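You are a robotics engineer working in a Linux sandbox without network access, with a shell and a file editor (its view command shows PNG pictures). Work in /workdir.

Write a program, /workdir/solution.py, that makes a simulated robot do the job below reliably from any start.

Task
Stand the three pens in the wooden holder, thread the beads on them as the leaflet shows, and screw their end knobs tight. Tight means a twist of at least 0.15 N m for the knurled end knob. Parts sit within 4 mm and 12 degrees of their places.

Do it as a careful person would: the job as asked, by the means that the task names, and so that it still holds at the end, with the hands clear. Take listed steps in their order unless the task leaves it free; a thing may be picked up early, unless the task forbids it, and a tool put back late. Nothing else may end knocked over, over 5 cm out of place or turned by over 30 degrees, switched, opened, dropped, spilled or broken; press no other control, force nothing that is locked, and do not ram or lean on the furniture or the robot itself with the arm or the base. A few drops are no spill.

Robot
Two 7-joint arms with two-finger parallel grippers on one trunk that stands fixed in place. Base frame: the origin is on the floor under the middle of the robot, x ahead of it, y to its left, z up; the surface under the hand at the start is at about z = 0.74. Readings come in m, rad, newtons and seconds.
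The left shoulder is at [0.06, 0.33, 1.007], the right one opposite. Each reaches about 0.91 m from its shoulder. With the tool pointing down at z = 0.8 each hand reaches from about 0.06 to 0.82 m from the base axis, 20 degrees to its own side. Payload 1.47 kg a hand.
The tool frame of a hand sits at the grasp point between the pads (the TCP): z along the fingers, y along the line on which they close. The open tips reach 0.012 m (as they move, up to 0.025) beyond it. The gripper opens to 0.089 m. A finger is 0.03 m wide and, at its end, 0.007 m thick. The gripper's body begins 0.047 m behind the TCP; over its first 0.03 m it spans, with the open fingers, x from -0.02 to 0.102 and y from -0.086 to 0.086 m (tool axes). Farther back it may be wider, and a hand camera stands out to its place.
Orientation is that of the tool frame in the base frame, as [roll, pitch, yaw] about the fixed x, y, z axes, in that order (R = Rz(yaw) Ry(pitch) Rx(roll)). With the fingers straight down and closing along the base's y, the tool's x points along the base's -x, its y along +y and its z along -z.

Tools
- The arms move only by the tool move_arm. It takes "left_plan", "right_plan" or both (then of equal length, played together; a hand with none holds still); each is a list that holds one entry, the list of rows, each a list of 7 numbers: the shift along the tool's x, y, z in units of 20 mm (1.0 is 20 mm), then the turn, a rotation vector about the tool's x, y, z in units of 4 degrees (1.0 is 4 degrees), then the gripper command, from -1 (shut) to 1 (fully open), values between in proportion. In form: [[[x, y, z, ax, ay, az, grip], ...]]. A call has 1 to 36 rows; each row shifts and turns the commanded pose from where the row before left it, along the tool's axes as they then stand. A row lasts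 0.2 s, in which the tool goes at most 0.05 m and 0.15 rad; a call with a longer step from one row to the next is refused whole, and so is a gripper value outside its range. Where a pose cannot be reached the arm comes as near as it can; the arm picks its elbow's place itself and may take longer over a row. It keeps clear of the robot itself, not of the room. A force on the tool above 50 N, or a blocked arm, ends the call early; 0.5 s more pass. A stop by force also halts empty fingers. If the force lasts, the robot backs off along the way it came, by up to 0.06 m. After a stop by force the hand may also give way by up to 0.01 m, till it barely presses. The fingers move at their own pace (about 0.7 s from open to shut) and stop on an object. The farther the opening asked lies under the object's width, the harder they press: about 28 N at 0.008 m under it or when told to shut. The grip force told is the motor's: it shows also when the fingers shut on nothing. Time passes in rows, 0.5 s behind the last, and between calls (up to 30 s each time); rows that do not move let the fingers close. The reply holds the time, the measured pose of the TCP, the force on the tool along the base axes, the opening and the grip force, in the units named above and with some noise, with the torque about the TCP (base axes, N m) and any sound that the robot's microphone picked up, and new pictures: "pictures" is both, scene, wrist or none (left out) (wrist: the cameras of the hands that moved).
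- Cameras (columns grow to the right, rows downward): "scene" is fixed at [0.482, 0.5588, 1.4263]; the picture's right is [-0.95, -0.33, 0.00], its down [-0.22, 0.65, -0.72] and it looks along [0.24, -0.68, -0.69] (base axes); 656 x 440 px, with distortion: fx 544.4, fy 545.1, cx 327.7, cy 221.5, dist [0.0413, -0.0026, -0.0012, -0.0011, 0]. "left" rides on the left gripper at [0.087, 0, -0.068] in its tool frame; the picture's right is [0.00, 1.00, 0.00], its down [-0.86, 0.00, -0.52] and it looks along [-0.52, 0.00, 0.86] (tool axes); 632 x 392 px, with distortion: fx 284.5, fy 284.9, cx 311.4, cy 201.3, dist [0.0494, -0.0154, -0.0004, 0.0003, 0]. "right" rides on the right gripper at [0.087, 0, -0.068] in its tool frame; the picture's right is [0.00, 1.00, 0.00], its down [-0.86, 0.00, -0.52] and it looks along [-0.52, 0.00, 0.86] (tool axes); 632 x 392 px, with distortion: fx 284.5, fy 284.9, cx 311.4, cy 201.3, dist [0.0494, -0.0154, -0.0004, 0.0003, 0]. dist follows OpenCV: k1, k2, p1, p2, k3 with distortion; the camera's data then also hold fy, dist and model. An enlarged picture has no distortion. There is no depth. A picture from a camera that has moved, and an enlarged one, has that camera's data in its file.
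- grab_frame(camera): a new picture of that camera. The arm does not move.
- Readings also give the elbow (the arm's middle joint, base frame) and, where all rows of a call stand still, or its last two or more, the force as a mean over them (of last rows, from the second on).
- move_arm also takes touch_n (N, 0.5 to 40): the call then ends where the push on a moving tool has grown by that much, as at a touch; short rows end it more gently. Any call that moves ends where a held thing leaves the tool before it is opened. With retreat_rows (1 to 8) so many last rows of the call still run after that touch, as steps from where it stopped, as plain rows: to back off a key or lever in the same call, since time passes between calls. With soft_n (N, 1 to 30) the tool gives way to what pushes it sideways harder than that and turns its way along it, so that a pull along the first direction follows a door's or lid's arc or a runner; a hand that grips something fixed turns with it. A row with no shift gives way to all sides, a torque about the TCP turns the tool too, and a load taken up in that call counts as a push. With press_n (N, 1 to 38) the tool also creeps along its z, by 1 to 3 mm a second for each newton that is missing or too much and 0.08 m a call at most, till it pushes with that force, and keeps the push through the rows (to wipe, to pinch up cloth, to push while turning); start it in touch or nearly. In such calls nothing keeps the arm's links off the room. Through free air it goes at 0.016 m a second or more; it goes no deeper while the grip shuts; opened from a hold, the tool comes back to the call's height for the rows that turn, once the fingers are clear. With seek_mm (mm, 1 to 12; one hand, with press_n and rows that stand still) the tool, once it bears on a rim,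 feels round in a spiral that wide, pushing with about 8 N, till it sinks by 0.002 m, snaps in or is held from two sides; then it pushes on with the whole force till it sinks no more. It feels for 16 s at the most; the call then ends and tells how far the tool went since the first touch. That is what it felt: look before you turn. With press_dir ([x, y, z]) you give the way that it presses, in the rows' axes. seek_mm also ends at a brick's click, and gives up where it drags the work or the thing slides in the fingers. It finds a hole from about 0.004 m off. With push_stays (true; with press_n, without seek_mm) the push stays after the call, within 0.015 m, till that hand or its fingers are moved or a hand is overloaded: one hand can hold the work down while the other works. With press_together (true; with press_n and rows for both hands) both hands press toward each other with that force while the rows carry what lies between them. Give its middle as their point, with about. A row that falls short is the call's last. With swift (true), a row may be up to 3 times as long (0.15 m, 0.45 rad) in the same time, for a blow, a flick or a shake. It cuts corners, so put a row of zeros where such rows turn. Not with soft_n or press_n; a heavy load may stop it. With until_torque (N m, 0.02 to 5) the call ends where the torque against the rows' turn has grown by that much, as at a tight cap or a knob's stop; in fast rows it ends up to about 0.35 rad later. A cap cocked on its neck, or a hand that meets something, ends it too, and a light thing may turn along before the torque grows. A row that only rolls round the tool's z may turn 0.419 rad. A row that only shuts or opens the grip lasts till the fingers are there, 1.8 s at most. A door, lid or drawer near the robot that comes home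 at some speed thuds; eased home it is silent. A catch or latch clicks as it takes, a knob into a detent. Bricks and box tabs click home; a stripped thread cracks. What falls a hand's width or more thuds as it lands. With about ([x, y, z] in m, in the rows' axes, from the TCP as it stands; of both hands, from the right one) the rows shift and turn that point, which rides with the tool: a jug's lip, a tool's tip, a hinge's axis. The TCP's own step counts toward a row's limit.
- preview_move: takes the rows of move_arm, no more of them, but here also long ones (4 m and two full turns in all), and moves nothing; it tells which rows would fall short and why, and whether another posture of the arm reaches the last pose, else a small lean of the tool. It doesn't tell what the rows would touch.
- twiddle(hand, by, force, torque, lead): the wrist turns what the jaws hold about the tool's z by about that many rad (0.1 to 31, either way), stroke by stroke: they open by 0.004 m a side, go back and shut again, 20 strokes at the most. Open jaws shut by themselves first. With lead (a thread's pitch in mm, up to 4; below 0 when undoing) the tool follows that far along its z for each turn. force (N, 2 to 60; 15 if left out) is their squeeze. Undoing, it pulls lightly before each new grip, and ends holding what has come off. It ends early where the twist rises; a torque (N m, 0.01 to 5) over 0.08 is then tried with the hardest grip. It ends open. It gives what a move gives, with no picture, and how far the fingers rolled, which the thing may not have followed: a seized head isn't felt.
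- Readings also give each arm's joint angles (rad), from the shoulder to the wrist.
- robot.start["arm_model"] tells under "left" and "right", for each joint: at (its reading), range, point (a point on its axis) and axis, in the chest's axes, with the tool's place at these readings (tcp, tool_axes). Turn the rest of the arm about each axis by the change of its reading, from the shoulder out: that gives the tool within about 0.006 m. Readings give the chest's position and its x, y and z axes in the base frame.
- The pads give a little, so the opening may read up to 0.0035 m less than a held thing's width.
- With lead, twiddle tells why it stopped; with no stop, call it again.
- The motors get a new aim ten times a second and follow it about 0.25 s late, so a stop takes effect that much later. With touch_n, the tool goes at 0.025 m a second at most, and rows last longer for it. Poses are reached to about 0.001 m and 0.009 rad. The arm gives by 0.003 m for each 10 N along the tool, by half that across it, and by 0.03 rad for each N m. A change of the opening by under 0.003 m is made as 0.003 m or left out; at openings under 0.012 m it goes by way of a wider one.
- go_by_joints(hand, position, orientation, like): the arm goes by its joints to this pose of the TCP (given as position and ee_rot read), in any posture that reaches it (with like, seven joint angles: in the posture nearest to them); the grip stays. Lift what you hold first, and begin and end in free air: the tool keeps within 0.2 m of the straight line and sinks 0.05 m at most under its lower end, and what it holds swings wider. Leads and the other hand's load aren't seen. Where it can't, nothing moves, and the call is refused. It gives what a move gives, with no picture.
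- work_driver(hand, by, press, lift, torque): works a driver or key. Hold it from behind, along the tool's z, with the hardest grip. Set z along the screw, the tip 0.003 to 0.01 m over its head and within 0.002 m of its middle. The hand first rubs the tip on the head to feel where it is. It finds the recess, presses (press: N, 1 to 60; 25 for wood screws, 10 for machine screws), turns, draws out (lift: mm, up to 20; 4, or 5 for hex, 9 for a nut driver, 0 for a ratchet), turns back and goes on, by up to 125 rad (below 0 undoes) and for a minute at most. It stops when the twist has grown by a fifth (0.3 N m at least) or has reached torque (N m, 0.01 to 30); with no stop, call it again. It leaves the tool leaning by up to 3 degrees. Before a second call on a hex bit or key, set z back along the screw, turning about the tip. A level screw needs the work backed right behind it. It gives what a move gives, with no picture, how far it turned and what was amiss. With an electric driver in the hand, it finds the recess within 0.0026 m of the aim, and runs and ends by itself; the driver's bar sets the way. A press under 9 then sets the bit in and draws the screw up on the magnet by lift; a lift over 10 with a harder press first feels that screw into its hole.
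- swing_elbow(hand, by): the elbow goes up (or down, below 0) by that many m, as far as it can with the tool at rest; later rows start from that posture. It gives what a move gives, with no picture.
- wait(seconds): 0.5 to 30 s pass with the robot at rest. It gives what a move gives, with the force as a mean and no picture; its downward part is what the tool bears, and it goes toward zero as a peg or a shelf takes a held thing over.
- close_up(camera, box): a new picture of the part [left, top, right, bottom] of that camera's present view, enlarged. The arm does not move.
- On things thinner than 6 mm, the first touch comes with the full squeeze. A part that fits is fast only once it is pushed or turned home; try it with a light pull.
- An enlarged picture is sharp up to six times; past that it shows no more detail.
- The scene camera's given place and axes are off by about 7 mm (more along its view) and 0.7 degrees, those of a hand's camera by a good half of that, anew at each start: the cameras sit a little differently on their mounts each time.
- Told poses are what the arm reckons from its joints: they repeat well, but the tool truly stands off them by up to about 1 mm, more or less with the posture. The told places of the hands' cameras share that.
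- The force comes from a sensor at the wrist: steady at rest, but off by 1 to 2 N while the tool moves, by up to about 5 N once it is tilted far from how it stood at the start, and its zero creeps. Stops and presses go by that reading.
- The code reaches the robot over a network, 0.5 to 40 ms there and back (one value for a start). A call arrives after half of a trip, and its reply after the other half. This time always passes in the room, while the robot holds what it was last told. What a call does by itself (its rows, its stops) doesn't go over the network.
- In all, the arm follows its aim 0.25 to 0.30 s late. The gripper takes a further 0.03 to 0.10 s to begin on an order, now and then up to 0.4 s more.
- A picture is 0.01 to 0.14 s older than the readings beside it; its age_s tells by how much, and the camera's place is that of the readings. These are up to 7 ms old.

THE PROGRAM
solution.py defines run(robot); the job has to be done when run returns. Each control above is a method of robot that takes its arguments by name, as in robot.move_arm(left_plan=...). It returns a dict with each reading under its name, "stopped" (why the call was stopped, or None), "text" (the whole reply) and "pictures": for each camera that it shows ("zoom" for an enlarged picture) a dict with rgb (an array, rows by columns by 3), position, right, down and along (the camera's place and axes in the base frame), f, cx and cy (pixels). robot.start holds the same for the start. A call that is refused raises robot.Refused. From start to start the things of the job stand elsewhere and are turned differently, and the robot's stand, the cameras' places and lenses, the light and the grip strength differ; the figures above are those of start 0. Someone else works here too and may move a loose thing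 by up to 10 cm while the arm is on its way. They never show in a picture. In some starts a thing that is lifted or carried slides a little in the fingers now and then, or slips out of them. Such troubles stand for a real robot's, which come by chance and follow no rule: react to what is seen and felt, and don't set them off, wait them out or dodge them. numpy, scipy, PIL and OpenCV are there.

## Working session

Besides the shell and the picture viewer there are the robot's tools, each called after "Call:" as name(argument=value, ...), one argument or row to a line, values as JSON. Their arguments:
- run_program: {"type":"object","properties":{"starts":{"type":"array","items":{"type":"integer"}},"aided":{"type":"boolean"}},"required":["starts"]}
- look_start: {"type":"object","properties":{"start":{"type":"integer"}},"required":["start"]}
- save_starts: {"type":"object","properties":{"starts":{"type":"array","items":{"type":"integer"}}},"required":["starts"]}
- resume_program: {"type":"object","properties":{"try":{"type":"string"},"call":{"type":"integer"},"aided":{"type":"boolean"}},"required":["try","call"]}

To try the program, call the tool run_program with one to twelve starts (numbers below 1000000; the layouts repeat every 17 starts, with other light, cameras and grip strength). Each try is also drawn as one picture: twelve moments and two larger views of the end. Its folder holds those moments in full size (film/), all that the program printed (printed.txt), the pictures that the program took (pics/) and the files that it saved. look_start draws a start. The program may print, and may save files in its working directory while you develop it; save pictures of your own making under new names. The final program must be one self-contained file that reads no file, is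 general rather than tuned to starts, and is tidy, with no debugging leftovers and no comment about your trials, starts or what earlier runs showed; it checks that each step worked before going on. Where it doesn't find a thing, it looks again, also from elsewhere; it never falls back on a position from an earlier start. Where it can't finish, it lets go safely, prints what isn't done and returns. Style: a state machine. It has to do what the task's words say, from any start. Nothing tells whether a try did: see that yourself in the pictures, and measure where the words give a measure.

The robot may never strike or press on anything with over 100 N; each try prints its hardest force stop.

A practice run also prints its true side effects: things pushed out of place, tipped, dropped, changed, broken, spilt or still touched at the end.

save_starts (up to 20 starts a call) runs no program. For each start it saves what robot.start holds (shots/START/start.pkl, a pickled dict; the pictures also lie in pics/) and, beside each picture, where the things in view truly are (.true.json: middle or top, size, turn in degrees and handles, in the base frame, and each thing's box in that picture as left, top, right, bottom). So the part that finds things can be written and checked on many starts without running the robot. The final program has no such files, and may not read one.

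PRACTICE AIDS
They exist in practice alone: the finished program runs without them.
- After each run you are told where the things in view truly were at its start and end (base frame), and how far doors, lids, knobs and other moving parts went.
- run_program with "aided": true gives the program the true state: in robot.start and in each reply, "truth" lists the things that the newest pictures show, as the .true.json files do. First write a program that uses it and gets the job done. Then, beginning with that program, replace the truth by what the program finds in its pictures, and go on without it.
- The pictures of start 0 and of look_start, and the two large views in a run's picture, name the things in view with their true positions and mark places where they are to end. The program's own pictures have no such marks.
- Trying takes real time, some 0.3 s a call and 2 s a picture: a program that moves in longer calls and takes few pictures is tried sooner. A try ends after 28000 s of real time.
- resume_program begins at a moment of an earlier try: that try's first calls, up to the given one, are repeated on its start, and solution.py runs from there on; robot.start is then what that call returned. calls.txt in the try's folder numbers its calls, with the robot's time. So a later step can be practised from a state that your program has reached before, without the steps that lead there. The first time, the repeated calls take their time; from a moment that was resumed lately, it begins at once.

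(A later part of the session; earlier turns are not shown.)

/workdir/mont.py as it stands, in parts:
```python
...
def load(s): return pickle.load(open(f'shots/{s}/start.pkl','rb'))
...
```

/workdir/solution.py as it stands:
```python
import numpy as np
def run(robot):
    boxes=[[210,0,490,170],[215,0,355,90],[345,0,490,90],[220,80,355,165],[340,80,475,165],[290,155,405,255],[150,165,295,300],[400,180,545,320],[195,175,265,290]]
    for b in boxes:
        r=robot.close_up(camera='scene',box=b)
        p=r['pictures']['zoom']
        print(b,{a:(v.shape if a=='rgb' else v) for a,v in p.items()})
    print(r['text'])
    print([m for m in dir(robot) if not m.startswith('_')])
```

Call:
run_program(
  starts=[12],
)

```text
start 12: the program ran to its end; ended at 0 s after 9 calls; force stops 0; side effects: none; picture: runs/002_start12/film.png
truly, at the start (base frame, m): wooden pen holder middle [0.779, -0.081, 0.761], turned -130.0 degrees; pink bead pen middle [0.754, 0.135, 0.758], turned -3.0 degrees; white round bead middle [0.709, -0.318, 0.752], turned -86.0 degrees; red flower bead middle [0.642, -0.231, 0.752], turned -86.0 degrees; yellow round bead middle [0.773, -0.359, 0.752], turned -86.0 degrees; teal bead pen middle [0.751, 0.079, 0.758], turned -3.0 degrees; orange round bead middle [0.653, -0.368, 0.752], turned -86.0 degrees; white flower bead middle [0.765, -0.268, 0.752], turned -86.0 degrees; blue round bead middle [0.702, -0.226, 0.752], turned -86.0 degrees; purple bead pen middle [0.757, 0.191, 0.758], turned -3.0 degrees; green round bead middle [0.646, -0.276, 0.752], turned -86.0 degrees; yellow flower bead middle [0.713, -0.364, 0.752], turned -86.0 degrees; pink round bead middle [0.762, -0.221, 0.752], turned -86.0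 degrees; knurled end knob middle [0.655, 0.196, 0.752], turned 87.0 degrees; knurled end knob middle [0.652, 0.14, 0.752], turned 87.0 degrees; knurled end knob middle [0.649, 0.084, 0.752], turned 87.0 degrees
truly, at the end (base frame, m): wooden pen holder middle [0.779, -0.081, 0.761], turned -130.0 degrees; pink bead pen middle [0.754, 0.135, 0.758], turned -3.0 degrees; white round bead middle [0.709, -0.318, 0.752], turned -86.0 degrees; red flower bead middle [0.642, -0.231, 0.752], turned -86.0 degrees; yellow round bead middle [0.773, -0.359, 0.752], turned -86.0 degrees; teal bead pen middle [0.751, 0.079, 0.758], turned -3.0 degrees; orange round bead middle [0.653, -0.368, 0.752], turned -86.0 degrees; white flower bead middle [0.765, -0.268, 0.752], turned -86.0 degrees; blue round bead middle [0.702, -0.226, 0.752], turned -86.0 degrees; purple bead pen middle [0.757, 0.191, 0.758], turned -3.0 degrees; green round bead middle [0.646, -0.276, 0.752], turned -86.0 degrees; yellow flower bead middle [0.713, -0.364, 0.752], turned -86.0 degrees; pink round bead middle [0.762, -0.221, 0.752], turned -86.0 degrees; knurled end knob middle [0.655, 0.196, 0.752], turned 87.0 degrees; knurled end knob middle [0.652, 0.14, 0.752], turned 87.0 degrees; knurled end knob middle [0.649, 0.084, 0.752], turned 87.0 degrees
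184, -0.9998,  0.    ]), 'down': array([-0.9187, -0.0169, -0.3946]), 'along': array([ 0.3945,  0.0072, -0.9189]), 'f': 1365.9, 'cx': 275.6, 'cy': 516.9, 'age_s': 0.058, 'rgb': (444, 656, 3)}
[215, 0, 355, 90] {'position': array([ 0.3546, -0.0526,  1.7031]), 'right': array([ 0.0184, -0.9998,  0.    ]), 'down': array([-0.9187, -0.0169, -0.3946]), 'along': array([ 0.3945,  0.0072, -0.9189]), 'f': 2734.8, 'cx': 527.6, 'cy': 1035.1, 'age_s': 0.108, 'rgb': (444, 656, 3)}
[345, 0, 490, 90] {'position': array([ 0.3546, -0.0526,  1.7031]), 'right': array([ 0.0184, -0.9998,  0.    ]), 'down': array([-0.9187, -0.0169, -0.3946]), 'along': array([ 0.3945,  0.0072, -0.9189]), 'f': 2642.7, 'cx': -78.7, 'cy': 1000.2, 'age_s': 0.091, 'rgb': (444, 656, 3)}
[220, 80, 355, 165] {'position': array([ 0.3546, -0.0526,  1.7031]), 'right': array([ 0.0184, -0.9998,  0.    ]), 'down': array([-0.9187, -0.0169, -0.3946]), 'along': array([ 0.3945,  0.0072, -0.9189]), 'f': 2832.0, 'cx': 523.1, 'cy': 702.0, 'age_s': 0.064, 'rgb': (444, 656, 3)}
[340, 80, 475, 165] {'position': array([ 0.3546, -0.0526,  1.7031]), 'right': array([ 0.0184, -0.9998,  0.    ]), 'down': array([-0.9187, -0.0169, -0.3946]), 'along': array([ 0.3945,  0.0072, -0.9189]), 'f': 2832.0, 'cx': -59.9, 'cy': 701.8, 'age_s': 0.057, 'rgb': (444, 656, 3)}
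[290, 155, 405, 255] {'position': array([ 0.3546, -0.0526,  1.7031]), 'right': array([ 0.0184, -0.9998,  0.    ]), 'down': array([-0.9187, -0.0169, -0.3946]), 'along': array([ 0.3945,  0.0072, -0.9189]), 'f': 2584.4, 'cx': 240.0, 'cy': 294.8, 'age_s': 0.097, 'rgb': (444, 656, 3)}
[150, 165, 295, 300] {'position': array([ 0.3546, -0.0526,  1.7031]), 'right': array([ 0.0184, -0.9998,  0.    ]), 'down': array([-0.9187, -0.0169, -0.3946]), 'along': array([ 0.3945,  0.0072, -0.9189]), 'f': 1914.6, 'cx': 673.1, 'cy': 185.5, 'age_s': 0.09, 'rgb': (444, 656, 3)}
[400, 180, 545, 320] {'position': array([ 0.3546, -0.0526,  1.7031]), 'right': array([ 0.0184, -0.9998,  0.    ]), 'down': array([-0.9187, -0.0169, -0.3946]), 'along': array([ 0.3945,  0.0072, -0.9189]), 'f': 1846.8, 'cx': -130.6, 'cy': 131.3, 'age_s': 0.074, 'rgb': (444, 656, 3)}
[195, 175, 265, 290] {'position': array([ 0.3546, -0.0526,  1.7031]), 'right': array([ 0.0184, -0.9998,  0.    ]), 'down': array([-0.9187, -0.0169, -0.3946]), 'along': array([ 0.3945,  0.0072, -0.9189]), 'f': 2247.0, 'cx': 704.6, 'cy': 179.3, 'age_s': 0.114, 'rgb': (444, 656, 3)}
3.87 times; it has an f, cx and cy of its own
['Refused', 'start']
```

```bash
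cd /workdir && ls -R runs/002_start12 | head -60; cat runs/002_start12/calls.txt; cat > tile.py <<'EOF'
import sys, numpy as np, cv2
from PIL import Image
# usage: tile.py out cols scale files...
out,cols,sc=sys.argv[1],int(sys.argv[2]),float(sys.argv[3])
ims=[]
for f in sys.argv[4:]:
    im=np.array(Image.open(f).convert('RGB'))
    im=np.clip(im.astype(float)*min(2.5,225/np.percentile(im,99)),0,255).astype(np.uint8)
    if sc!=1: im=cv2.resize(im,None,fx=sc,fy=sc,interpolation=cv2.INTER_AREA if sc<1 else cv2.INTER_CUBIC)
    cv2.putText(im,f.split('/')[-1][:-4],(3,14),0,0.45,(255,0,0),1)
    ims.append(im)
H=max(i.shape[0] for i in ims);W=max(i.shape[1] for i in ims)
ims=[np.pad(i,((0,H-i.shape[0]),(0,W-i.shape[1]),(0,0))) for i in ims]
while len(ims)%cols: ims.append(np.zeros_like(ims[0]))
Image.fromarray(np.vstack([np.hstack(ims[i:i+cols]) for i in range(0,len(ims),cols)])).save(out)
EOF
python3 tile.py v/a.png 2 1.3 $(ls runs/002_start12/pics/*zoom*.png | sed -n 2,5p); python3 tile.py v/b.png 2 1.2 $(ls runs/002_start12/pics/*zoom*.png | sed -n 6,9p)
```

```text
runs/002_start12:
calls.txt
film
film.png
pics
printed.txt
solution.py

runs/002_start12/film:
00_0s.png
01_0s.png
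02_0s.png
03_0s.png
04_0s.png
05_0s.png
06_0s.png
07_0s.png
08_0s.png
09_0s.png
10_0s.png
11_0s.png

runs/002_start12/pics:
000_left.json
000_left.png
000_right.json
000_right.png
000_scene.json
000_scene.png
001_zoom.json
001_zoom.png
002_zoom.json
002_zoom.png
003_zoom.json
003_zoom.png
004_zoom.json
004_zoom.png
005_zoom.json
005_zoom.png
006_zoom.json
006_zoom.png
007_zoom.json
007_zoom.png
008_zoom.json
008_zoom.png
009_zoom.json
009_zoom.png
1 0.1 s close_up
2 0.1 s close_up
3 0.1 s close_up
4 0.2 s close_up
5 0.2 s close_up
6 0.3 s close_up
7 0.3 s close_up
8 0.4 s close_up
9 0.4 s close_up
```

View /workdir/v/a.png

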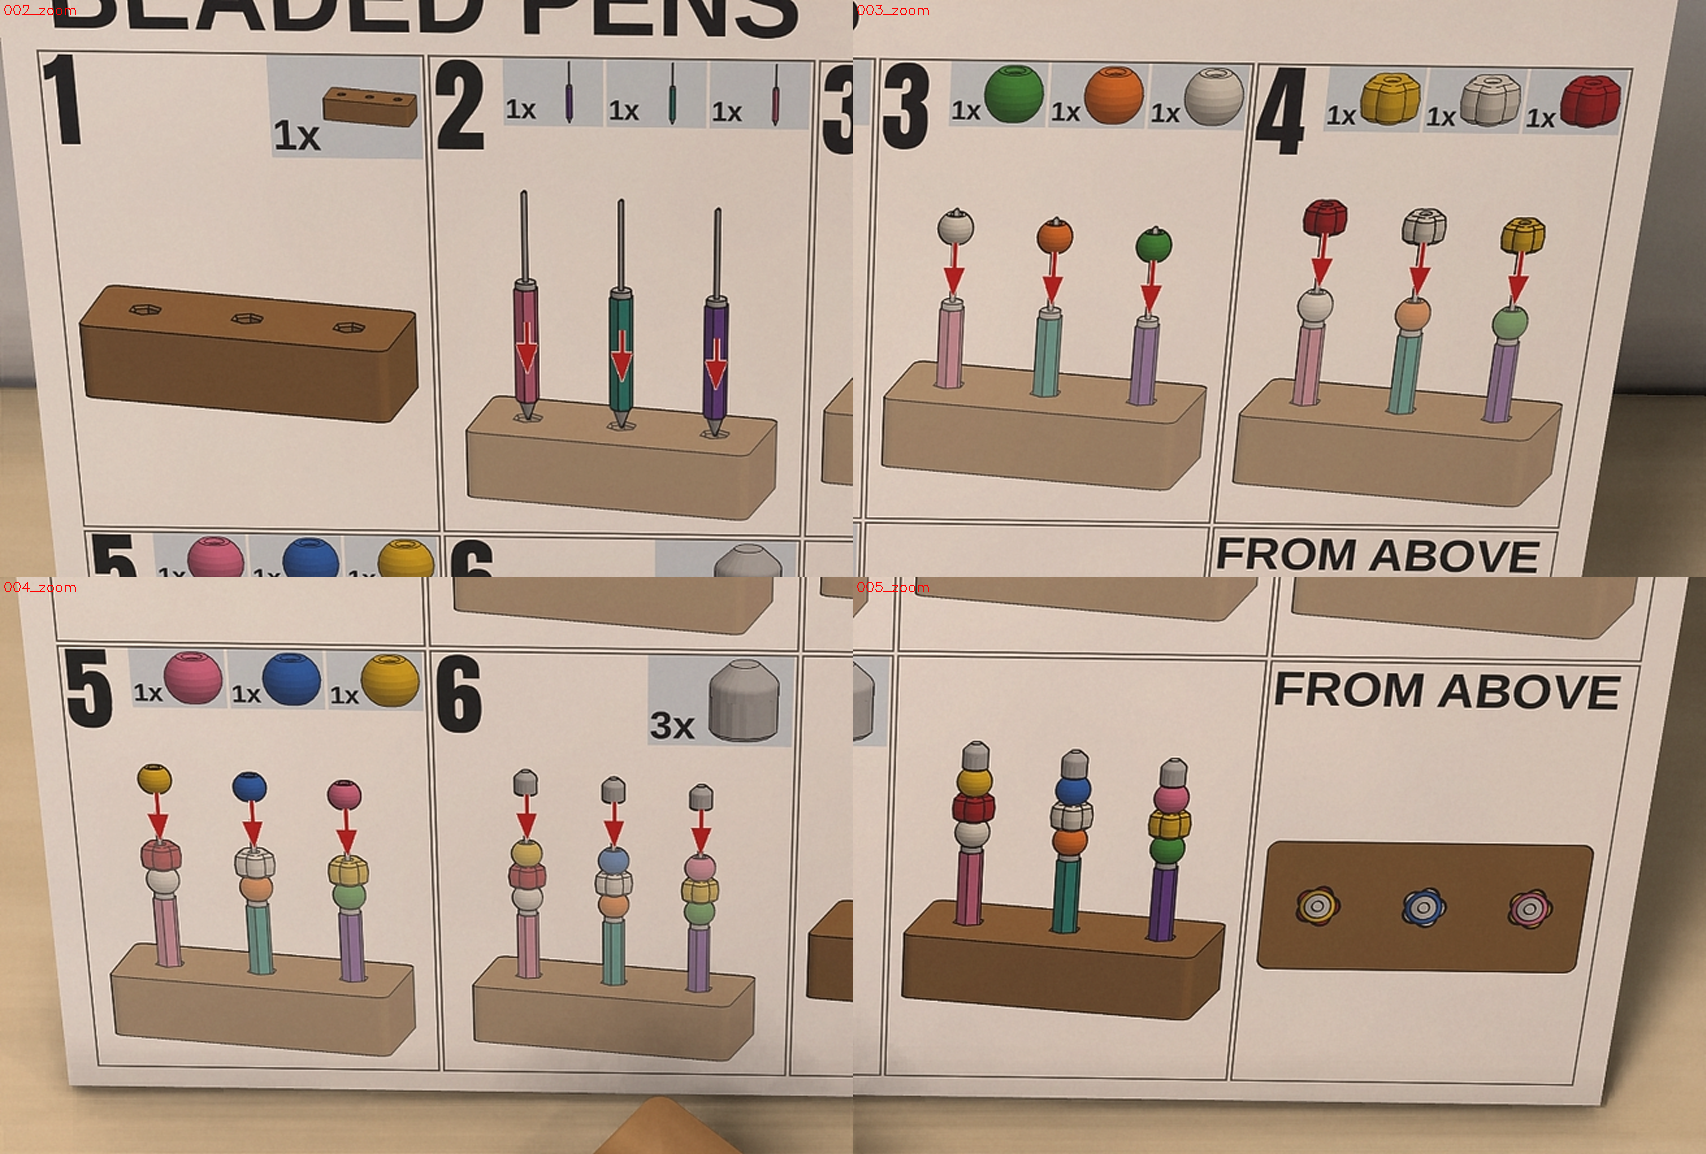

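View /workdir/v/b.png

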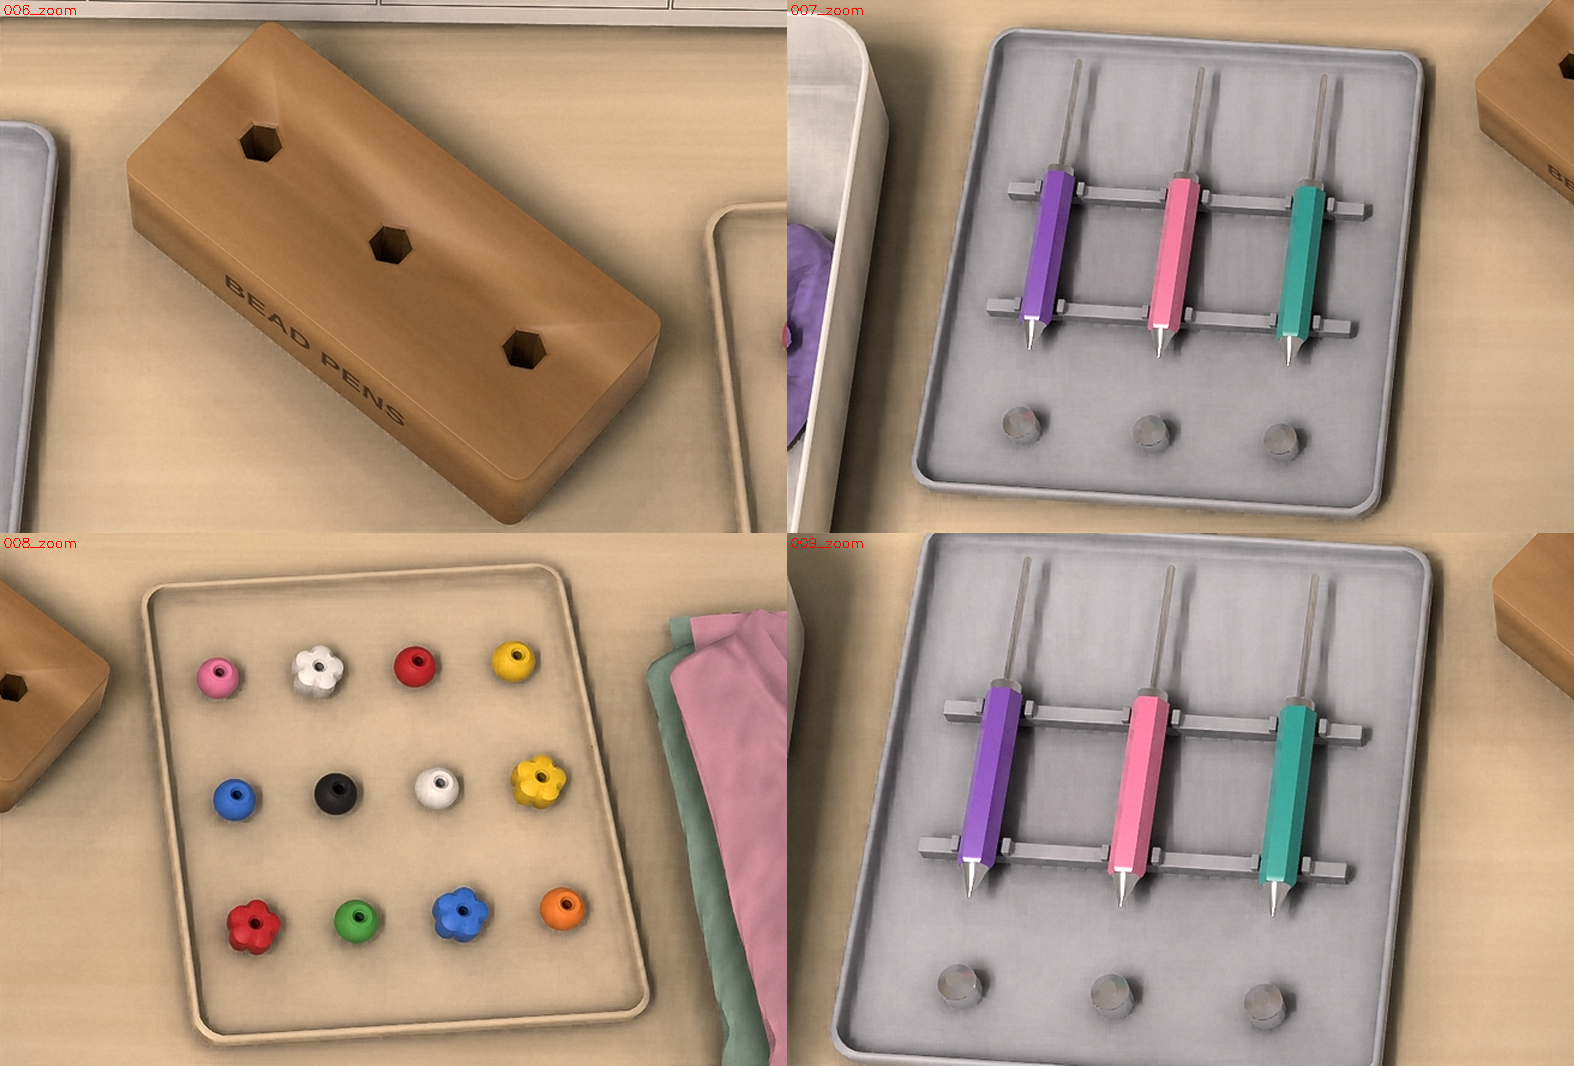

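View /workdir/runs/002_start12/film.png

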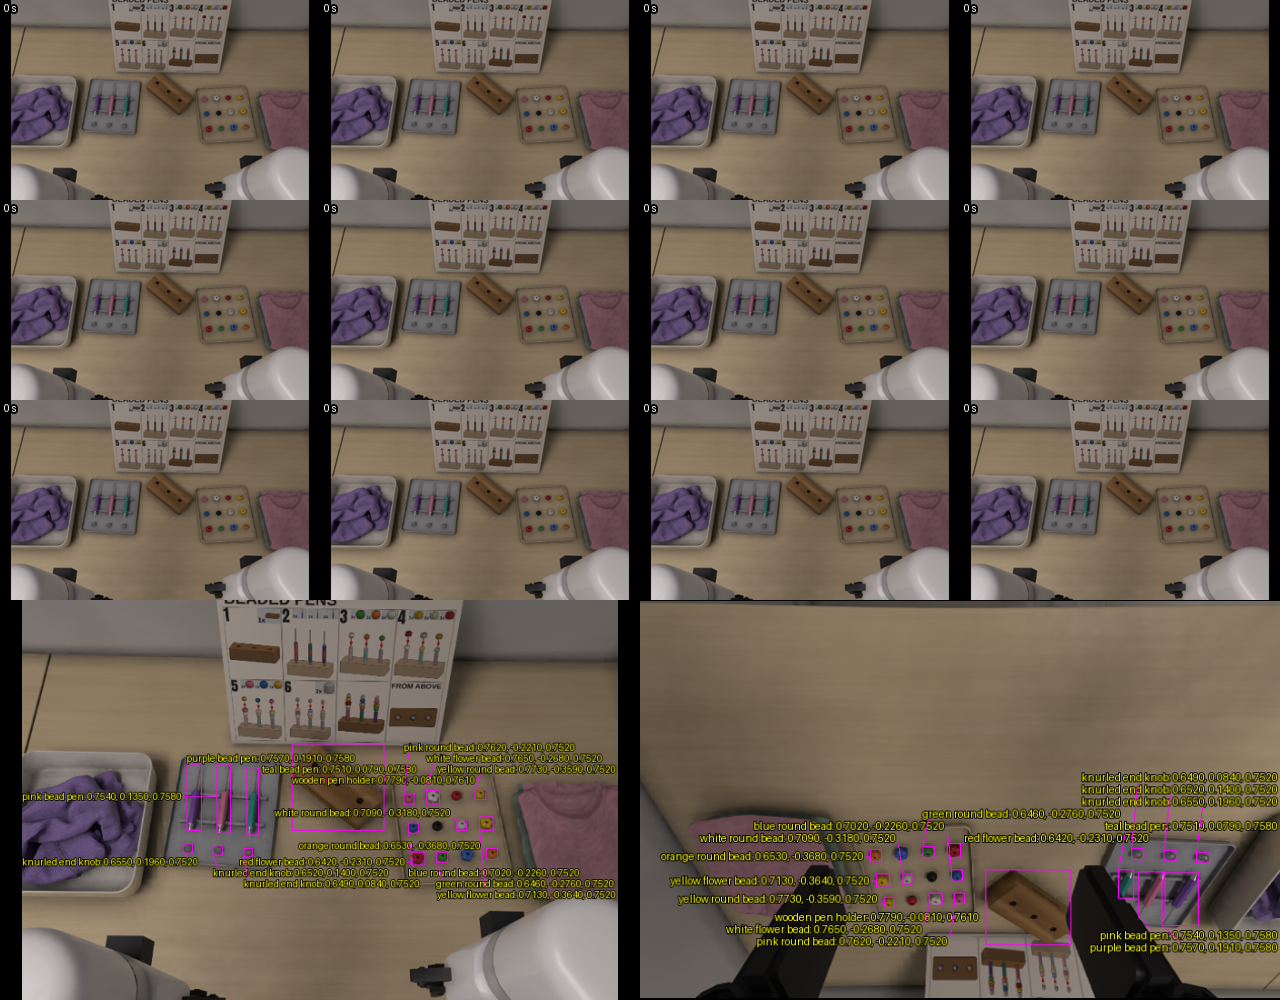

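```bash
cd /workdir && mkdir -p dev && cat > dev/base0.py <<'EOF'
import numpy as np, cv2, pickle, time
from scipy.spatial.transform import Rotation as Rot
np.set_printoptions(precision=4, suppress=True, linewidth=160)
def Rv(v): return Rot.from_rotvec(v).as_matrix()
def logR(R): return Rot.from_matrix(R).as_rotvec()
def tool(az, tilt=0.0):
    """camera side towards azimuth az; tilt>0 raises the fingers towards that side"""
    x=np.array([np.cos(az),np.sin(az),0]); z=np.array([0,0,-1.]); y=np.cross(z,x)
    R=np.column_stack([x,y,z])
    return R@Rv([0,tilt,0])
D=np.radians
class Rig:
    def __init__(s,robot):
        s.r=robot; s.last=robot.start; s.w={'left':0.089,'right':0.089}; s.log=[]; s.n=0
    def pose(s,h):
        return np.array(s.last[h+'_position'],float), Rot.from_euler('xyz',s.last[h+'_ee_rot']).as_matrix()
    def call(s,name,**k):
        r=getattr(s.r,name)(**k); s.n+=1
        if 'left_position' in r or 'right_position' in r: s.last={**s.last,**r}
        if r.get('stopped'): print('STOP',name,r['stopped'])
        return r
    def rows(s,p0,R0,p1,R1,g,step=0.04,ang=0.13):
        rv=logR(R0.T@R1); n=max(1,int(np.ceil(max(np.linalg.norm(p1-p0)/step,np.linalg.norm(rv)/ang))))
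        out=[];R=R0
        for i in range(n):
            out.append([*(R.T@(p1-p0)/n/0.02),*(np.degrees(rv/n)/4),g]); R=R@Rv(rv/n)
        return [[float(v) for v in r] for r in out]
    def g(s,h): return float(np.clip(s.w[h]/0.089*2-1,-1,1))
    def move(s,h,p,R=None,step=0.04,ang=0.13,w=None,still=0,**k):
        p0,R0=s.pose(h); R=R0 if R is None else R; p=np.array(p,float)
        if w is not None: s.w[h]=w
        rows=s.rows(p0,R0,p,R,s.g(h),step,ang)+[[0]*6+[s.g(h)]]*still
        for i in range(0,len(rows),36):
            r=s.call('move_arm',**{h+'_plan':[rows[i:i+36]]},**k)
            if r['stopped']: break
        p1,R1=s.pose(h)
        print(s.n,h,'->',p,'err mm',(p1-p)*1000,'deg',np.degrees(logR(R.T@R1)),'q',s.last[h+'_joint angles'],'F',s.last[h+'_contact_force'])
        return r
    def grip(s,h,w):
        s.w[h]=w
        r=s.call('move_arm',**{h+'_plan':[[[0]*6+[s.g(h)]]]})
        print(s.n,h,'grip',w,s.last[h+'_grip_width'],s.last[h+'_grasp_force'])
        return r
    def snap(s,cam,tag=''):
        r=s.call('grab_frame',camera=cam); p=r['pictures'][cam]; s.log.append((tag,cam,p,{h:s.pose(h) for h in('left','right')},r.get('truth'))); return p
    def campose(s,h):
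        p,R=s.pose(h)
        return p+R@[0.087,0,-0.068], R@np.array([[0,1,0],[-0.8559,0,-0.517],[-0.517,0,0.8559]]).T
    def zoom(s,cam,P,z=6,tag=''):
        c=s.r.start['pictures'][cam]; H,W=c['rgb'].shape[:2]
        if cam=='scene': o,A=c['position'],np.column_stack([c['right'],c['down'],c['along']])
        else: o,A=s.campose(cam)
        v=A.T@(np.array(P)-o); x,y=v[:2]/v[2]; r2=x*x+y*y; k=1+c['dist'][0]*r2+c['dist'][1]*r2*r2
        u=c['cx']+c['f']*x*k; w=c['cy']+c['fy']*y*k
        hw,hh=W/z/2,H/z/2
        u=np.clip(u,hw,W-hw); w=np.clip(w,hh,H-hh)
        r=s.call('close_up',camera=cam,box=[int(u-hw),int(w-hh),int(u+hw),int(w+hh)]); p=r['pictures']['zoom']
        s.log.append((tag,cam,p,{h:s.pose(h) for h in('left','right')},r.get('truth'))); print(s.n,'zoom',tag,p['f']); return p
    def save(s): pickle.dump(s.log,open('log.pkl','wb'))
    def truth(s,name):
        return [t for t in s.r.start['truth'] if t['name']==name]
EOF
cat > dev/e1.py <<'EOF'
def run(robot):
    g=Rig(robot)
    T=robot.start['truth']; print(type(T), str(T)[:600])
    H=np.array([0.662,0.021,0.782])
    r=g.move('left',[0.55,0.226,0.90],tool(D(90))); print(r['text'])
    g.move('left',[0.58,0.226,0.86],tool(0))
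    g.snap('left')
    g.move('left',[0.625,0.226,0.80],tool(0))
    g.snap('left')
    g.zoom('left',[0.65,0.226,0.758],2,'pen')
    g.zoom('left',[0.59,0.226,0.758],6,'tip')
    g.zoom('left',[0.665,0.226,0.758],5,'collar')
    g.zoom('left',[0.715,0.226,0.758],6,'rodend')
    g.move('left',[0.548,0.23,0.80],tool(0))
    g.zoom('left',[0.548,0.23,0.752],6,'knob')
    g.move('left',[0.62,0.076,0.84],tool(0))
    g.snap('left')
    g.zoom('left',[0.664,0.076,0.782],6,'hole')
    g.move('left',[0.73,0.021,0.86],tool(0,D(10)))
    g.snap('left')
    g.move('left',[0.5,0.2,0.95],tool(0))
    g.move('right',[0.575,-0.118,0.81],tool(D(180)))
    g.snap('right')
    g.zoom('right',[0.575,-0.118,0.752],6,'flower')
    g.zoom('right',[0.576,-0.164,0.752],6,'round')
    g.move('right',[0.5,-0.2,0.95],tool(D(90)))
    g.move('right',[0.5,-0.2,0.95],tool(D(0)))
    g.move('right',[0.6,-0.08,0.90],tool(D(0),D(80)))
    p=g.snap('right')
    g.zoom('right',[0.662,0.021,0.76],2,'holder')
    g.zoom('right',[0.85,-0.1,0.80],3,'leaf')
    g.move('right',[0.5,-0.2,0.92],tool(D(90),D(60)))
    g.move('left',[0.55,0.15,0.86],tool(0,D(90)))
    g.snap('right'); g.snap('scene')
    g.save()
EOF
cat dev/base0.py dev/e1.py > solution.py
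```

```text
(no output)
```

Call:
run_program(
  starts=[4],
  aided=true,
)

```text
start 4: the program ran to its end; ended at 27 s after 31 calls; force stops 0; side effects: none; picture: runs/003_start4/film.png
truly, at the start (base frame, m): wooden pen holder middle [0.662, 0.021, 0.761], turned 88.0 degrees; pink bead pen middle [0.65, 0.226, 0.758], turned -2.0 degrees; white round bead middle [0.637, -0.208, 0.752], turned -89.0 degrees; red flower bead middle [0.575, -0.118, 0.752], turned -89.0 degrees; yellow round bead middle [0.697, -0.253, 0.752], turned -89.0 degrees; teal bead pen middle [0.648, 0.17, 0.758], turned -2.0 degrees; orange round bead middle [0.577, -0.255, 0.752], turned -89.0 degrees; white flower bead middle [0.696, -0.162, 0.752], turned -89.0 degrees; blue round bead middle [0.635, -0.116, 0.752], turned -89.0 degrees; purple bead pen middle [0.652, 0.282, 0.758], turned -2.0 degrees; green round bead middle [0.576, -0.163, 0.752], turned -89.0 degrees; yellow flower bead middle [0.637, -0.255, 0.752], turned -89.0 degrees; pink round bead middle [0.695, -0.115, 0.752], turned -89.0 degrees; knurled end knob middle [0.55, 0.286, 0.752], turned 88.0 degrees; knurled end knob middle [0.548, 0.23, 0.752], turned 88.0 degrees; knurled end knob middle [0.546, 0.174, 0.752], turned 88.0 degrees
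truly, at the end (base frame, m): wooden pen holder middle [0.662, 0.021, 0.761], turned 88.0 degrees; pink bead pen middle [0.65, 0.226, 0.758], turned -2.0 degrees; white round bead middle [0.637, -0.208, 0.752], turned -89.0 degrees; red flower bead middle [0.575, -0.118, 0.752], turned -89.0 degrees; yellow round bead middle [0.697, -0.253, 0.752], turned -89.0 degrees; teal bead pen middle [0.648, 0.17, 0.758], turned -2.0 degrees; orange round bead middle [0.577, -0.255, 0.752], turned -89.0 degrees; white flower bead middle [0.696, -0.162, 0.752], turned -89.0 degrees; blue round bead middle [0.635, -0.116, 0.752], turned -89.0 degrees; purple bead pen middle [0.652, 0.282, 0.758], turned -2.0 degrees; green round bead middle [0.576, -0.163, 0.752], turned -89.0 degrees; yellow flower bead middle [0.637, -0.255, 0.752], turned -89.0 degrees; pink round bead middle [0.695, -0.115, 0.752], turned -89.0 degrees; knurled end knob middle [0.55, 0.286, 0.752], turned 88.0 degrees; knurled end knob middle [0.548, 0.23, 0.752], turned 88.0 degrees; knurled end knob middle [0.546, 0.174, 0.752], turned 88.0 degrees
: [0.069, -0.474, 1.267]
left joints allow a turn about the tool's z of: [0.0, -6.109]
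chest position: [-0.0, -0.0001, 1.0069]
chest axes: [[1.0, 0.0, 0.0], [0.0, 1.0, 0.0], [0.0, 0.0, 1.0]]
2 left -> [0.58  0.226 0.86 ] err mm [-72.1  -6.5  77.6] deg [   0.1746   -0.0236 -118.3158] q [2.384, -1.813, -0.925, 1.99, -1.546, 2.255, -3.058] F [0.1, 0.0, -0.4]
4 left -> [0.625 0.226 0.8  ] err mm [-117.1   -6.6  137.7] deg [   0.1393    0.0356 -118.3158] q [2.384, -1.813, -0.925, 1.99, -1.546, 2.255, -3.058] F [0.1, 0.1, -0.3]
6 zoom pen 569.4
7 zoom tip 1685.9
8 zoom collar 1410.4
9 zoom rodend 1721.9
10 left -> [0.548 0.23  0.8  ] err mm [-40.1 -10.6 137.8] deg [   0.1393    0.0356 -118.3158] q [2.384, -1.813, -0.925, 1.99, -1.546, 2.255, -3.058] F [0.2, 0.1, -0.3]
11 zoom knob 1705.4
12 left -> [0.62  0.076 0.84 ] err mm [-112.1  143.4   97.7] deg [   0.1393    0.0356 -118.3158] q [2.384, -1.813, -0.925, 1.99, -1.546, 2.255, -3.058] F [0.1, 0.2, -0.3]
14 zoom hole 1726.2
15 left -> [0.73  0.021 0.86 ] err mm [-222.1  198.4   77.8] deg [  10.4593   -6.1271 -117.9518] q [2.384, -1.813, -0.925, 1.99, -1.546, 2.255, -3.058] F [0.2, 0.2, -0.3]
17 left -> [0.5  0.2  0.95] err mm [  7.9  19.4 -12.3] deg [   0.1393    0.0356 -118.3158] q [2.384, -1.813, -0.925, 1.99, -1.546, 2.255, -3.058] F [0.2, 0.2, -0.3]
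18 right -> [ 0.575 -0.118  0.81 ] err mm [ 0.4 -0.9 -0.3] deg [ 0.0913  0.1146 -0.034 ] q [0.892, 0.562, -0.565, 1.85, 0.391, 0.843, -3.011] F [0.2, 0.2, 0.4]
20 zoom flower 1681.7
21 zoom round 1709.0
22 right -> [ 0.5  -0.2   0.95] err mm [-1.3  0.3 -0.3] deg [-0.0911 -0.1147  0.1028] q [1.265, -0.038, -0.967, 2.117, -0.038, 1.044, -1.25] F [-0.1, 0.1, -0.6]
23 right -> [ 0.5  -0.2   0.95] err mm [ 0.7 -0.2  0.5] deg [0.0338 0.1146 0.1719] q [1.15, -0.026, -0.857, 2.11, -0.023, 1.047, 0.307] F [0.0, 0.1, 0.0]
24 right -> [ 0.6  -0.08  0.9 ] err mm [ 0.3 -0.4  0.7] deg [0.152  0.0996 0.0393] q [1.127, 0.365, -0.522, 2.274, -2.351, 0.867, 2.899] F [-1.4, -1.2, 0.9]
26 zoom holder 576.4
27 zoom leaf 858.2
STOP move_arm stopped in row 5 (right hand): the arm was blocked (forearm on something outside); the commanded pose is now the measured one
28 right -> [ 0.5  -0.2   0.92] err mm [72.7 94.2 -8.8] deg [-61.7941  10.851   21.4645] q [-1.045, 0.777, 1.398, 2.452, -3.014, 0.775, 2.206] F [-1.2, -0.8, 1.3]
29 left -> [0.55 0.15 0.86] err mm [-43.1  68.2  78. ] deg [ 89.3937 -53.3411 -88.785 ] q [2.424, -1.85, -0.888, 1.99, -1.583, 2.309, -3.061] F [-0.1, -0.3, 0.0]
```

```bash
cd /workdir && head -c 3500 runs/003_start4/printed.txt
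```

```text
<class 'list'> [{'name': 'wooden pen holder', 'centre': [0.662, 0.021, 0.761], 'size': [0.17, 0.075, 0.042], 'yaw': 88.0, 'tilt': 0, 'foot_top_z': [0.74, 0.782]}, {'name': 'pink bead pen', 'centre': [0.65, 0.226, 0.758], 'size': [0.012, 0.014, 0.14], 'yaw': -2.0, 'tilt': 90, 'foot_top_z': [0.752, 0.764]}, {'name': 'white round bead', 'centre': [0.637, -0.208, 0.752], 'size': [0.019, 0.019, 0.016], 'yaw': -89.0, 'tilt': 0, 'foot_top_z': [0.744, 0.76]}, {'name': 'red flower bead', 'centre': [0.575, -0.118, 0.752], 'size': [0.023, 0.023, 0.016], 'yaw': -89.0, 'tilt': 0, 'foot_top_z': [0.744, 0.76]}, {'name': 'y
1 left -> [0.55  0.226 0.9  ] err mm [-42.1  -6.4  38.8] deg [  0.0616   0.1039 -28.3158] q [2.386, -1.812, -0.923, 1.988, -1.545, 2.257, -3.058] F [-0.1, 0.0, -0.1]
clock: 3.4
left_position: [0.5079, 0.2196, 0.9388]
left_ee_rot: [-3.141, -0.002, 2.065]
left_contact_force: [-0.1, 0.0, -0.1]
left_ft_torque: [0.0, -0.01, 0.0]
left_grip_width: 0.0888
left_grasp_force: 0.0
left_joint angles: [2.386, -1.812, -0.923, 1.988, -1.545, 2.257, -3.058]
left_elbow: [0.3011, 0.5002, 0.9678]
left hand out of reach, approached as far as the arm can: row 10 (row 10: joint 7 at its end (1 is at the shoulder); short by 0.013 m and 0.122 rad)
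right_position: [0.4087, -0.2173, 1.0484]
right_ee_rot: [3.141, 0.002, -3.141]
right_contact_force: [0.1, 0.1, 0.2]
right_ft_torque: [-0.01, 0.0, 0.0]
right_grip_width: 0.0888
right_grasp_force: 0.1
right_joint angles: [1.37, -0.616, -0.803, 2.162, -0.433, 1.449, -2.417]
right_elbow: [0.069, -0.474, 1.267]
left joints allow a turn about the tool's z of: [0.0, -6.109]
chest position: [-0.0, -0.0001, 1.0069]
chest axes: [[1.0, 0.0, 0.0], [0.0, 1.0, 0.0], [0.0, 0.0, 1.0]]
2 left -> [0.58  0.226 0.86 ] err mm [-72.1  -6.5  77.6] deg [   0.1746   -0.0236 -118.3158] q [2.384, -1.813, -0.925, 1.99, -1.546, 2.255, -3.058] F [0.1, 0.0, -0.4]
4 left -> [0.625 0.226 0.8  ] err mm [-117.1   -6.6  137.7] deg [   0.1393    0.0356 -118.3158] q [2.384, -1.813, -0.925, 1.99, -1.546, 2.255, -3.058] F [0.1, 0.1, -0.3]
6 zoom pen 569.4
7 zoom tip 1685.9
8 zoom collar 1410.4
9 zoom rodend 1721.9
10 left -> [0.548 0.23  0.8  ] err mm [-40.1 -10.6 137.8] deg [   0.1393    0.0356 -118.3158] q [2.384, -1.813, -0.925, 1.99, -1.546, 2.255, -3.058] F [0.2, 0.1, -0.3]
11 zoom knob 1705.4
12 left -> [0.62  0.076 0.84 ] err mm [-112.1  143.4   97.7] deg [   0.1393    0.0356 -118.3158] q [2.384, -1.813, -0.925, 1.99, -1.546, 2.255, -3.058] F [0.1, 0.2, -0.3]
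14 zoom hole 1726.2
15 left -> [0.73  0.021 0.86 ] err mm [-222.1  198.4   77.8] deg [  10.4593   -6.1271 -117.9518] q [2.384, -1.813, -0.925, 1.99, -1.546, 2.255, -3.058] F [0.2, 0.2, -0.3]
17 left -> [0.5  0.2  0.95] err mm [  7.9  19.4 -12.3] deg [   0.1393    0.0356 -118.3158] q [2.384, -1.813, -0.925, 1.99, -1.546, 2.255, -3.058] F [0.2, 0.2, -0.3]
18 right -> [ 0.575 -0.118  0.81 ] err mm [ 0.4 -0.9 -0.3] deg [ 0.0913  0.1146 -0.034 ] q [0.892, 0.562, -0.565, 1.85, 0.391, 0.843, -3.011] F [0.2, 0.2, 0.4]
20 zoom flower 1681.7
21 zoom round 1709.0
22 right -> [ 0.5  -0.2   0.95] err mm [-1.3  0.3 -0.3] deg [-0.0911 -0.1147  0.1028] q [1.265, -0.038, -0.967, 2.117, -0.038, 1.044, -1.25] F [-0.1, 0.1, -0.6]
23 right -> [ 0.5  -0.2   0.95] err mm [ 0.7 -0.2  0.5] deg [0.0338 0.1146 0.1719] q [1.15, -0.026, -0.857, 2.11, -0.023, 1.047, 0.307] F [0.0, 0.1, 0.0]
24 right -> [ 0.6  -0.08  0.9 ] err mm [ 0.3 -0.4  0.7] deg [0.152  0.0996 0.0393] q [1.127, 0.365, -0.522, 2.274, -2.351, 0.867, 2.
```

View /workdir/runs/003_start4/film.png

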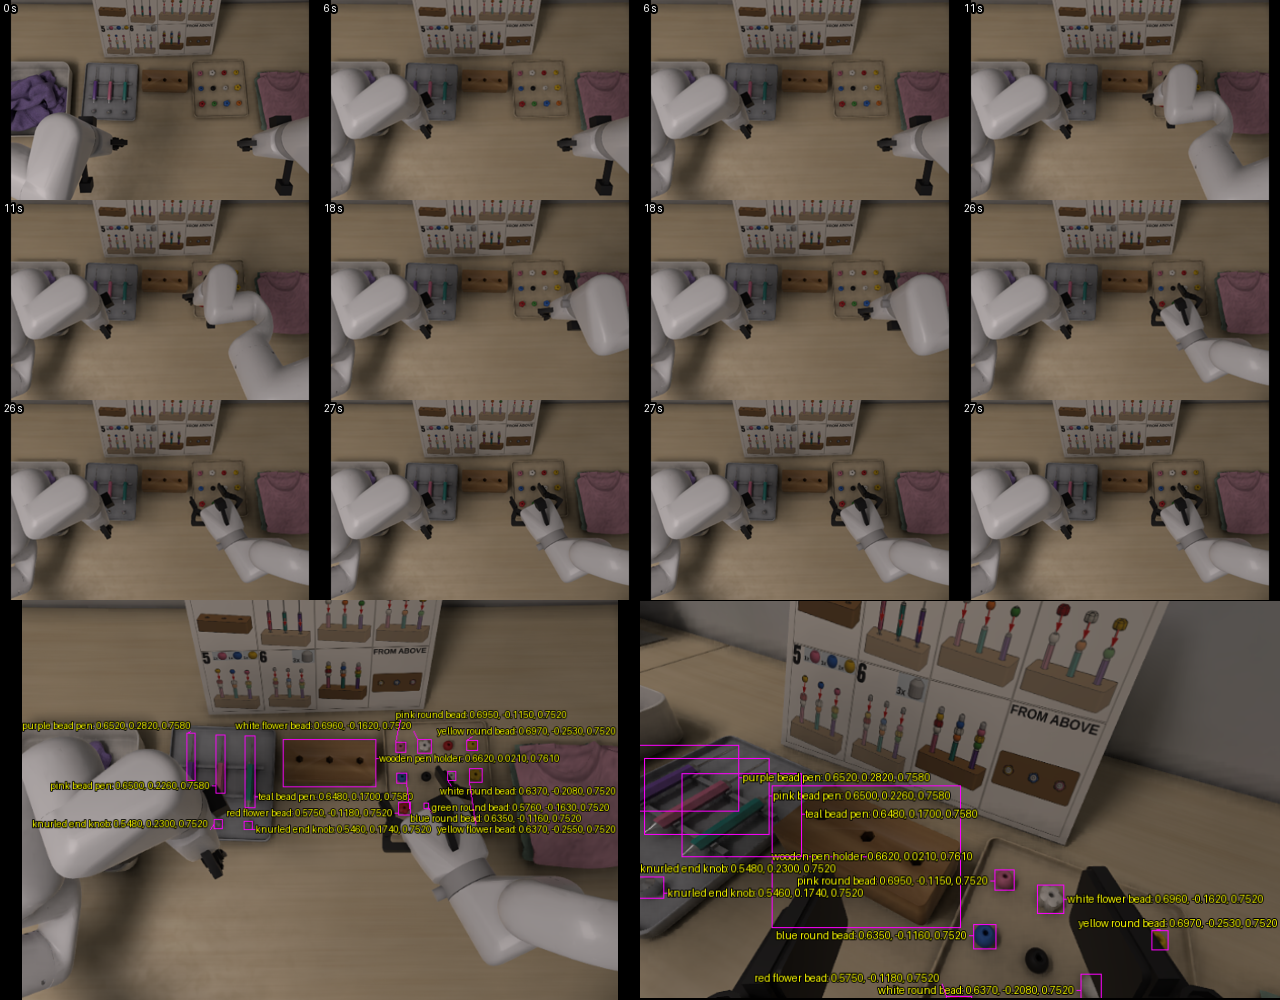

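```bash
cd /workdir && cat > dev/kin.py <<'EOF'
class Kin:
    def __init__(s, start, hand):
        m=start['arm_model'][hand]
        s.c=np.array(start['chest position']); s.A=np.array(start['chest axes']).T
        s.at=np.array(m['at']); s.rng=np.array(m['range']); s.pt=np.array(m['point']); s.ax=np.array(m['axis'])
        s.ax/=np.linalg.norm(s.ax,axis=1)[:,None]
        s.tcp=np.array(m['tcp']); s.R0=np.array(m['tool_axes']).T
    def fk(s,q):
        R=s.A.copy(); t=s.c.copy(); P=[];A=[]
        for i in range(7):
            P.append(R@s.pt[i]+t); A.append(R@s.ax[i])
            Ri=cv2.Rodrigues(s.ax[i]*(q[i]-s.at[i]))[0]
            t=t+R@(s.pt[i]-Ri@s.pt[i]); R=R@Ri
        return R@s.tcp+t, R@s.R0, np.array(P), np.array(A)
    def ik(s,p,R,q0,n=80,pref=None):
        q=np.array(q0,float)
        for i in range(n):
            p1,R1,P,A=s.fk(q)
            e=np.r_[p-p1,0.3*cv2.Rodrigues(R@R1.T)[0].ravel()]
            if np.linalg.norm(e)<2e-5 and (pref is None or i>20): break
            J=np.vstack([np.cross(A,p1-P).T,0.3*A.T])
            Ji=J.T@np.linalg.inv(J@J.T+1e-4*np.eye(6))
            d=Ji@e
            if pref is not None and i<=20: d+=0.3*(np.eye(7)-Ji@J)@(pref-q)
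            d*=min(1,0.3/max(1e-9,np.abs(d).max()))
            q=np.clip(q+d,s.rng[:,0]+0.03,s.rng[:,1]-0.03)
        return q,np.linalg.norm(e)
EOF
cat > dev/k1.py <<'EOF'
exec(open('dev/base0.py').read()); exec(open('dev/kin.py').read())
st=pickle.load(open('shots/4/start.pkl','rb'))
K={h:Kin(st,h) for h in('left','right')}
for h,q in [('right',[-1.045, 0.777, 1.398, 2.452, -3.014, 0.775, 2.206]),('right',[1.127, 0.365, -0.522, 2.274, -2.351, 0.867, 2.899]),('right',[0.892, 0.562, -0.565, 1.85, 0.391, 0.843, -3.011]),('left',[2.386, -1.812, -0.923, 1.988, -1.545, 2.257, -3.058])]:
    p,R,P,A=K[h].fk(q); print(h,p,R[:,2],R[:,0],'elbow',P[3],'wrist',P[4])
for h in K:
    p,R,P,A=K[h].fk(np.zeros(7)); print(h,p,'\n',R,'\n',P,'\n',A)
print('reach with vertical tool')
for z in (0.77,0.82,0.86,0.9,0.93):
    for x in np.arange(0.70,0.82,0.002):
        q,e=K['left'].ik(np.array([x,0.33,z]),tool(0),[0,0.8,0,2.2,0,1,0],200)
        if e>3e-4: print(z,x-0.06,q); break
EOF
python3 dev/k1.py; python3 tile.py v/a.png 3 1 runs/003_start4/pics/0{19,20,21,25,26,27}_*.png
```

```text
right [ 0.5723 -0.1055  0.9109] [ 0.8838  0.3895 -0.2591] [0.2052 0.1748 0.963 ] elbow [ 0.2112 -0.4874  1.2095] wrist [ 0.3891 -0.2491  1.0227]
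right [ 0.6007 -0.0807  0.9012] [ 0.985   0.0023 -0.1724] [ 0.1724 -0.0019  0.985 ] elbow [ 0.1469 -0.2084  1.2644] wrist [ 0.3704 -0.0997  1.0163]
right [ 0.5754 -0.1183  0.8097] [-0.0007 -0.0012 -1.    ] [-1.     -0.0015  0.0007] elbow [ 0.2036 -0.1969  1.2312] wrist [ 0.5003 -0.128   1.0565]
left [0.5077 0.2194 0.9389] [-0.0013  0.0009 -1.    ] [-0.4744  0.8803  0.0014] elbow [0.3011 0.4999 0.9677] wrist [0.4777 0.2888 1.1858]
left [-0.0414  0.3299  1.8892] 
 [[-1.      0.0003 -0.0001]
 [-0.0003 -1.      0.    ]
 [-0.0001  0.      1.    ]] 
 [[ 0.0599  0.3299  1.0069]
 [ 0.0599  0.3299  1.0069]
 [ 0.0599  0.3299  1.2999]
 [ 0.1123  0.3299  1.2999]
 [ 0.0348  0.33    1.6424]
 [ 0.0348  0.33    1.6424]
 [-0.0413  0.3299  1.7394]] 
 [[ 0.      0.     -1.    ]
 [-0.0004  1.      0.    ]
 [ 0.0001 -0.0001 -1.    ]
 [-0.0003  1.     -0.0001]
 [ 0.0001 -0.0001 -1.    ]
 [-0.0004  1.      0.    ]
 [ 0.0001 -0.     -1.    ]]
right [-0.0408 -0.3302  1.8892] 
 [[-1.      0.0002  0.    ]
 [-0.0002 -1.      0.    ]
 [ 0.      0.      1.    ]] 
 [[ 0.0601 -0.3301  1.0069]
 [ 0.0601 -0.3301  1.0069]
 [ 0.0602 -0.3301  1.2999]
 [ 0.1127 -0.3301  1.2999]
 [ 0.0353 -0.3301  1.6424]
 [ 0.0353 -0.3301  1.6424]
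 [-0.0407 -0.3302  1.7394]] 
 [[ 0.      0.      1.    ]
 [-0.0004  1.      0.    ]
 [ 0.      0.      1.    ]
 [-0.0004  1.      0.    ]
 [ 0.     -0.      1.    ]
 [-0.0003  1.      0.    ]
 [ 0.      0.      1.    ]]
reach with vertical tool
0.77 0.726 [ 0.0005  1.3787 -0.001   0.3998  0.001   1.3612 -0.0004]
0.82 0.724 [ 0.0005  1.3018 -0.0011  0.3998  0.001   1.437  -0.0004]
0.86 0.718 [ 0.0005  1.2394 -0.0009  0.3998  0.0008  1.5011 -0.0003]
0.9 0.71 [ 0.0004  1.1765 -0.0005  0.3998  0.0005  1.5647 -0.0003]
0.93 0.704 [ 0.0005  1.1295 -0.0011  0.3998  0.001   1.6095 -0.0004]Traceback (most recent call last):
  File "/workdir/tile.py", line 7, in <module>
    im=np.array(Image.open(f).convert('RGB'))
                ~~~~~~~~~~^^^
    fp = builtins.open(filename, "rb")
FileNotFoundError: [Errno 2] No such file or directory: 'runs/003_start4/pics/019_*.png'
```

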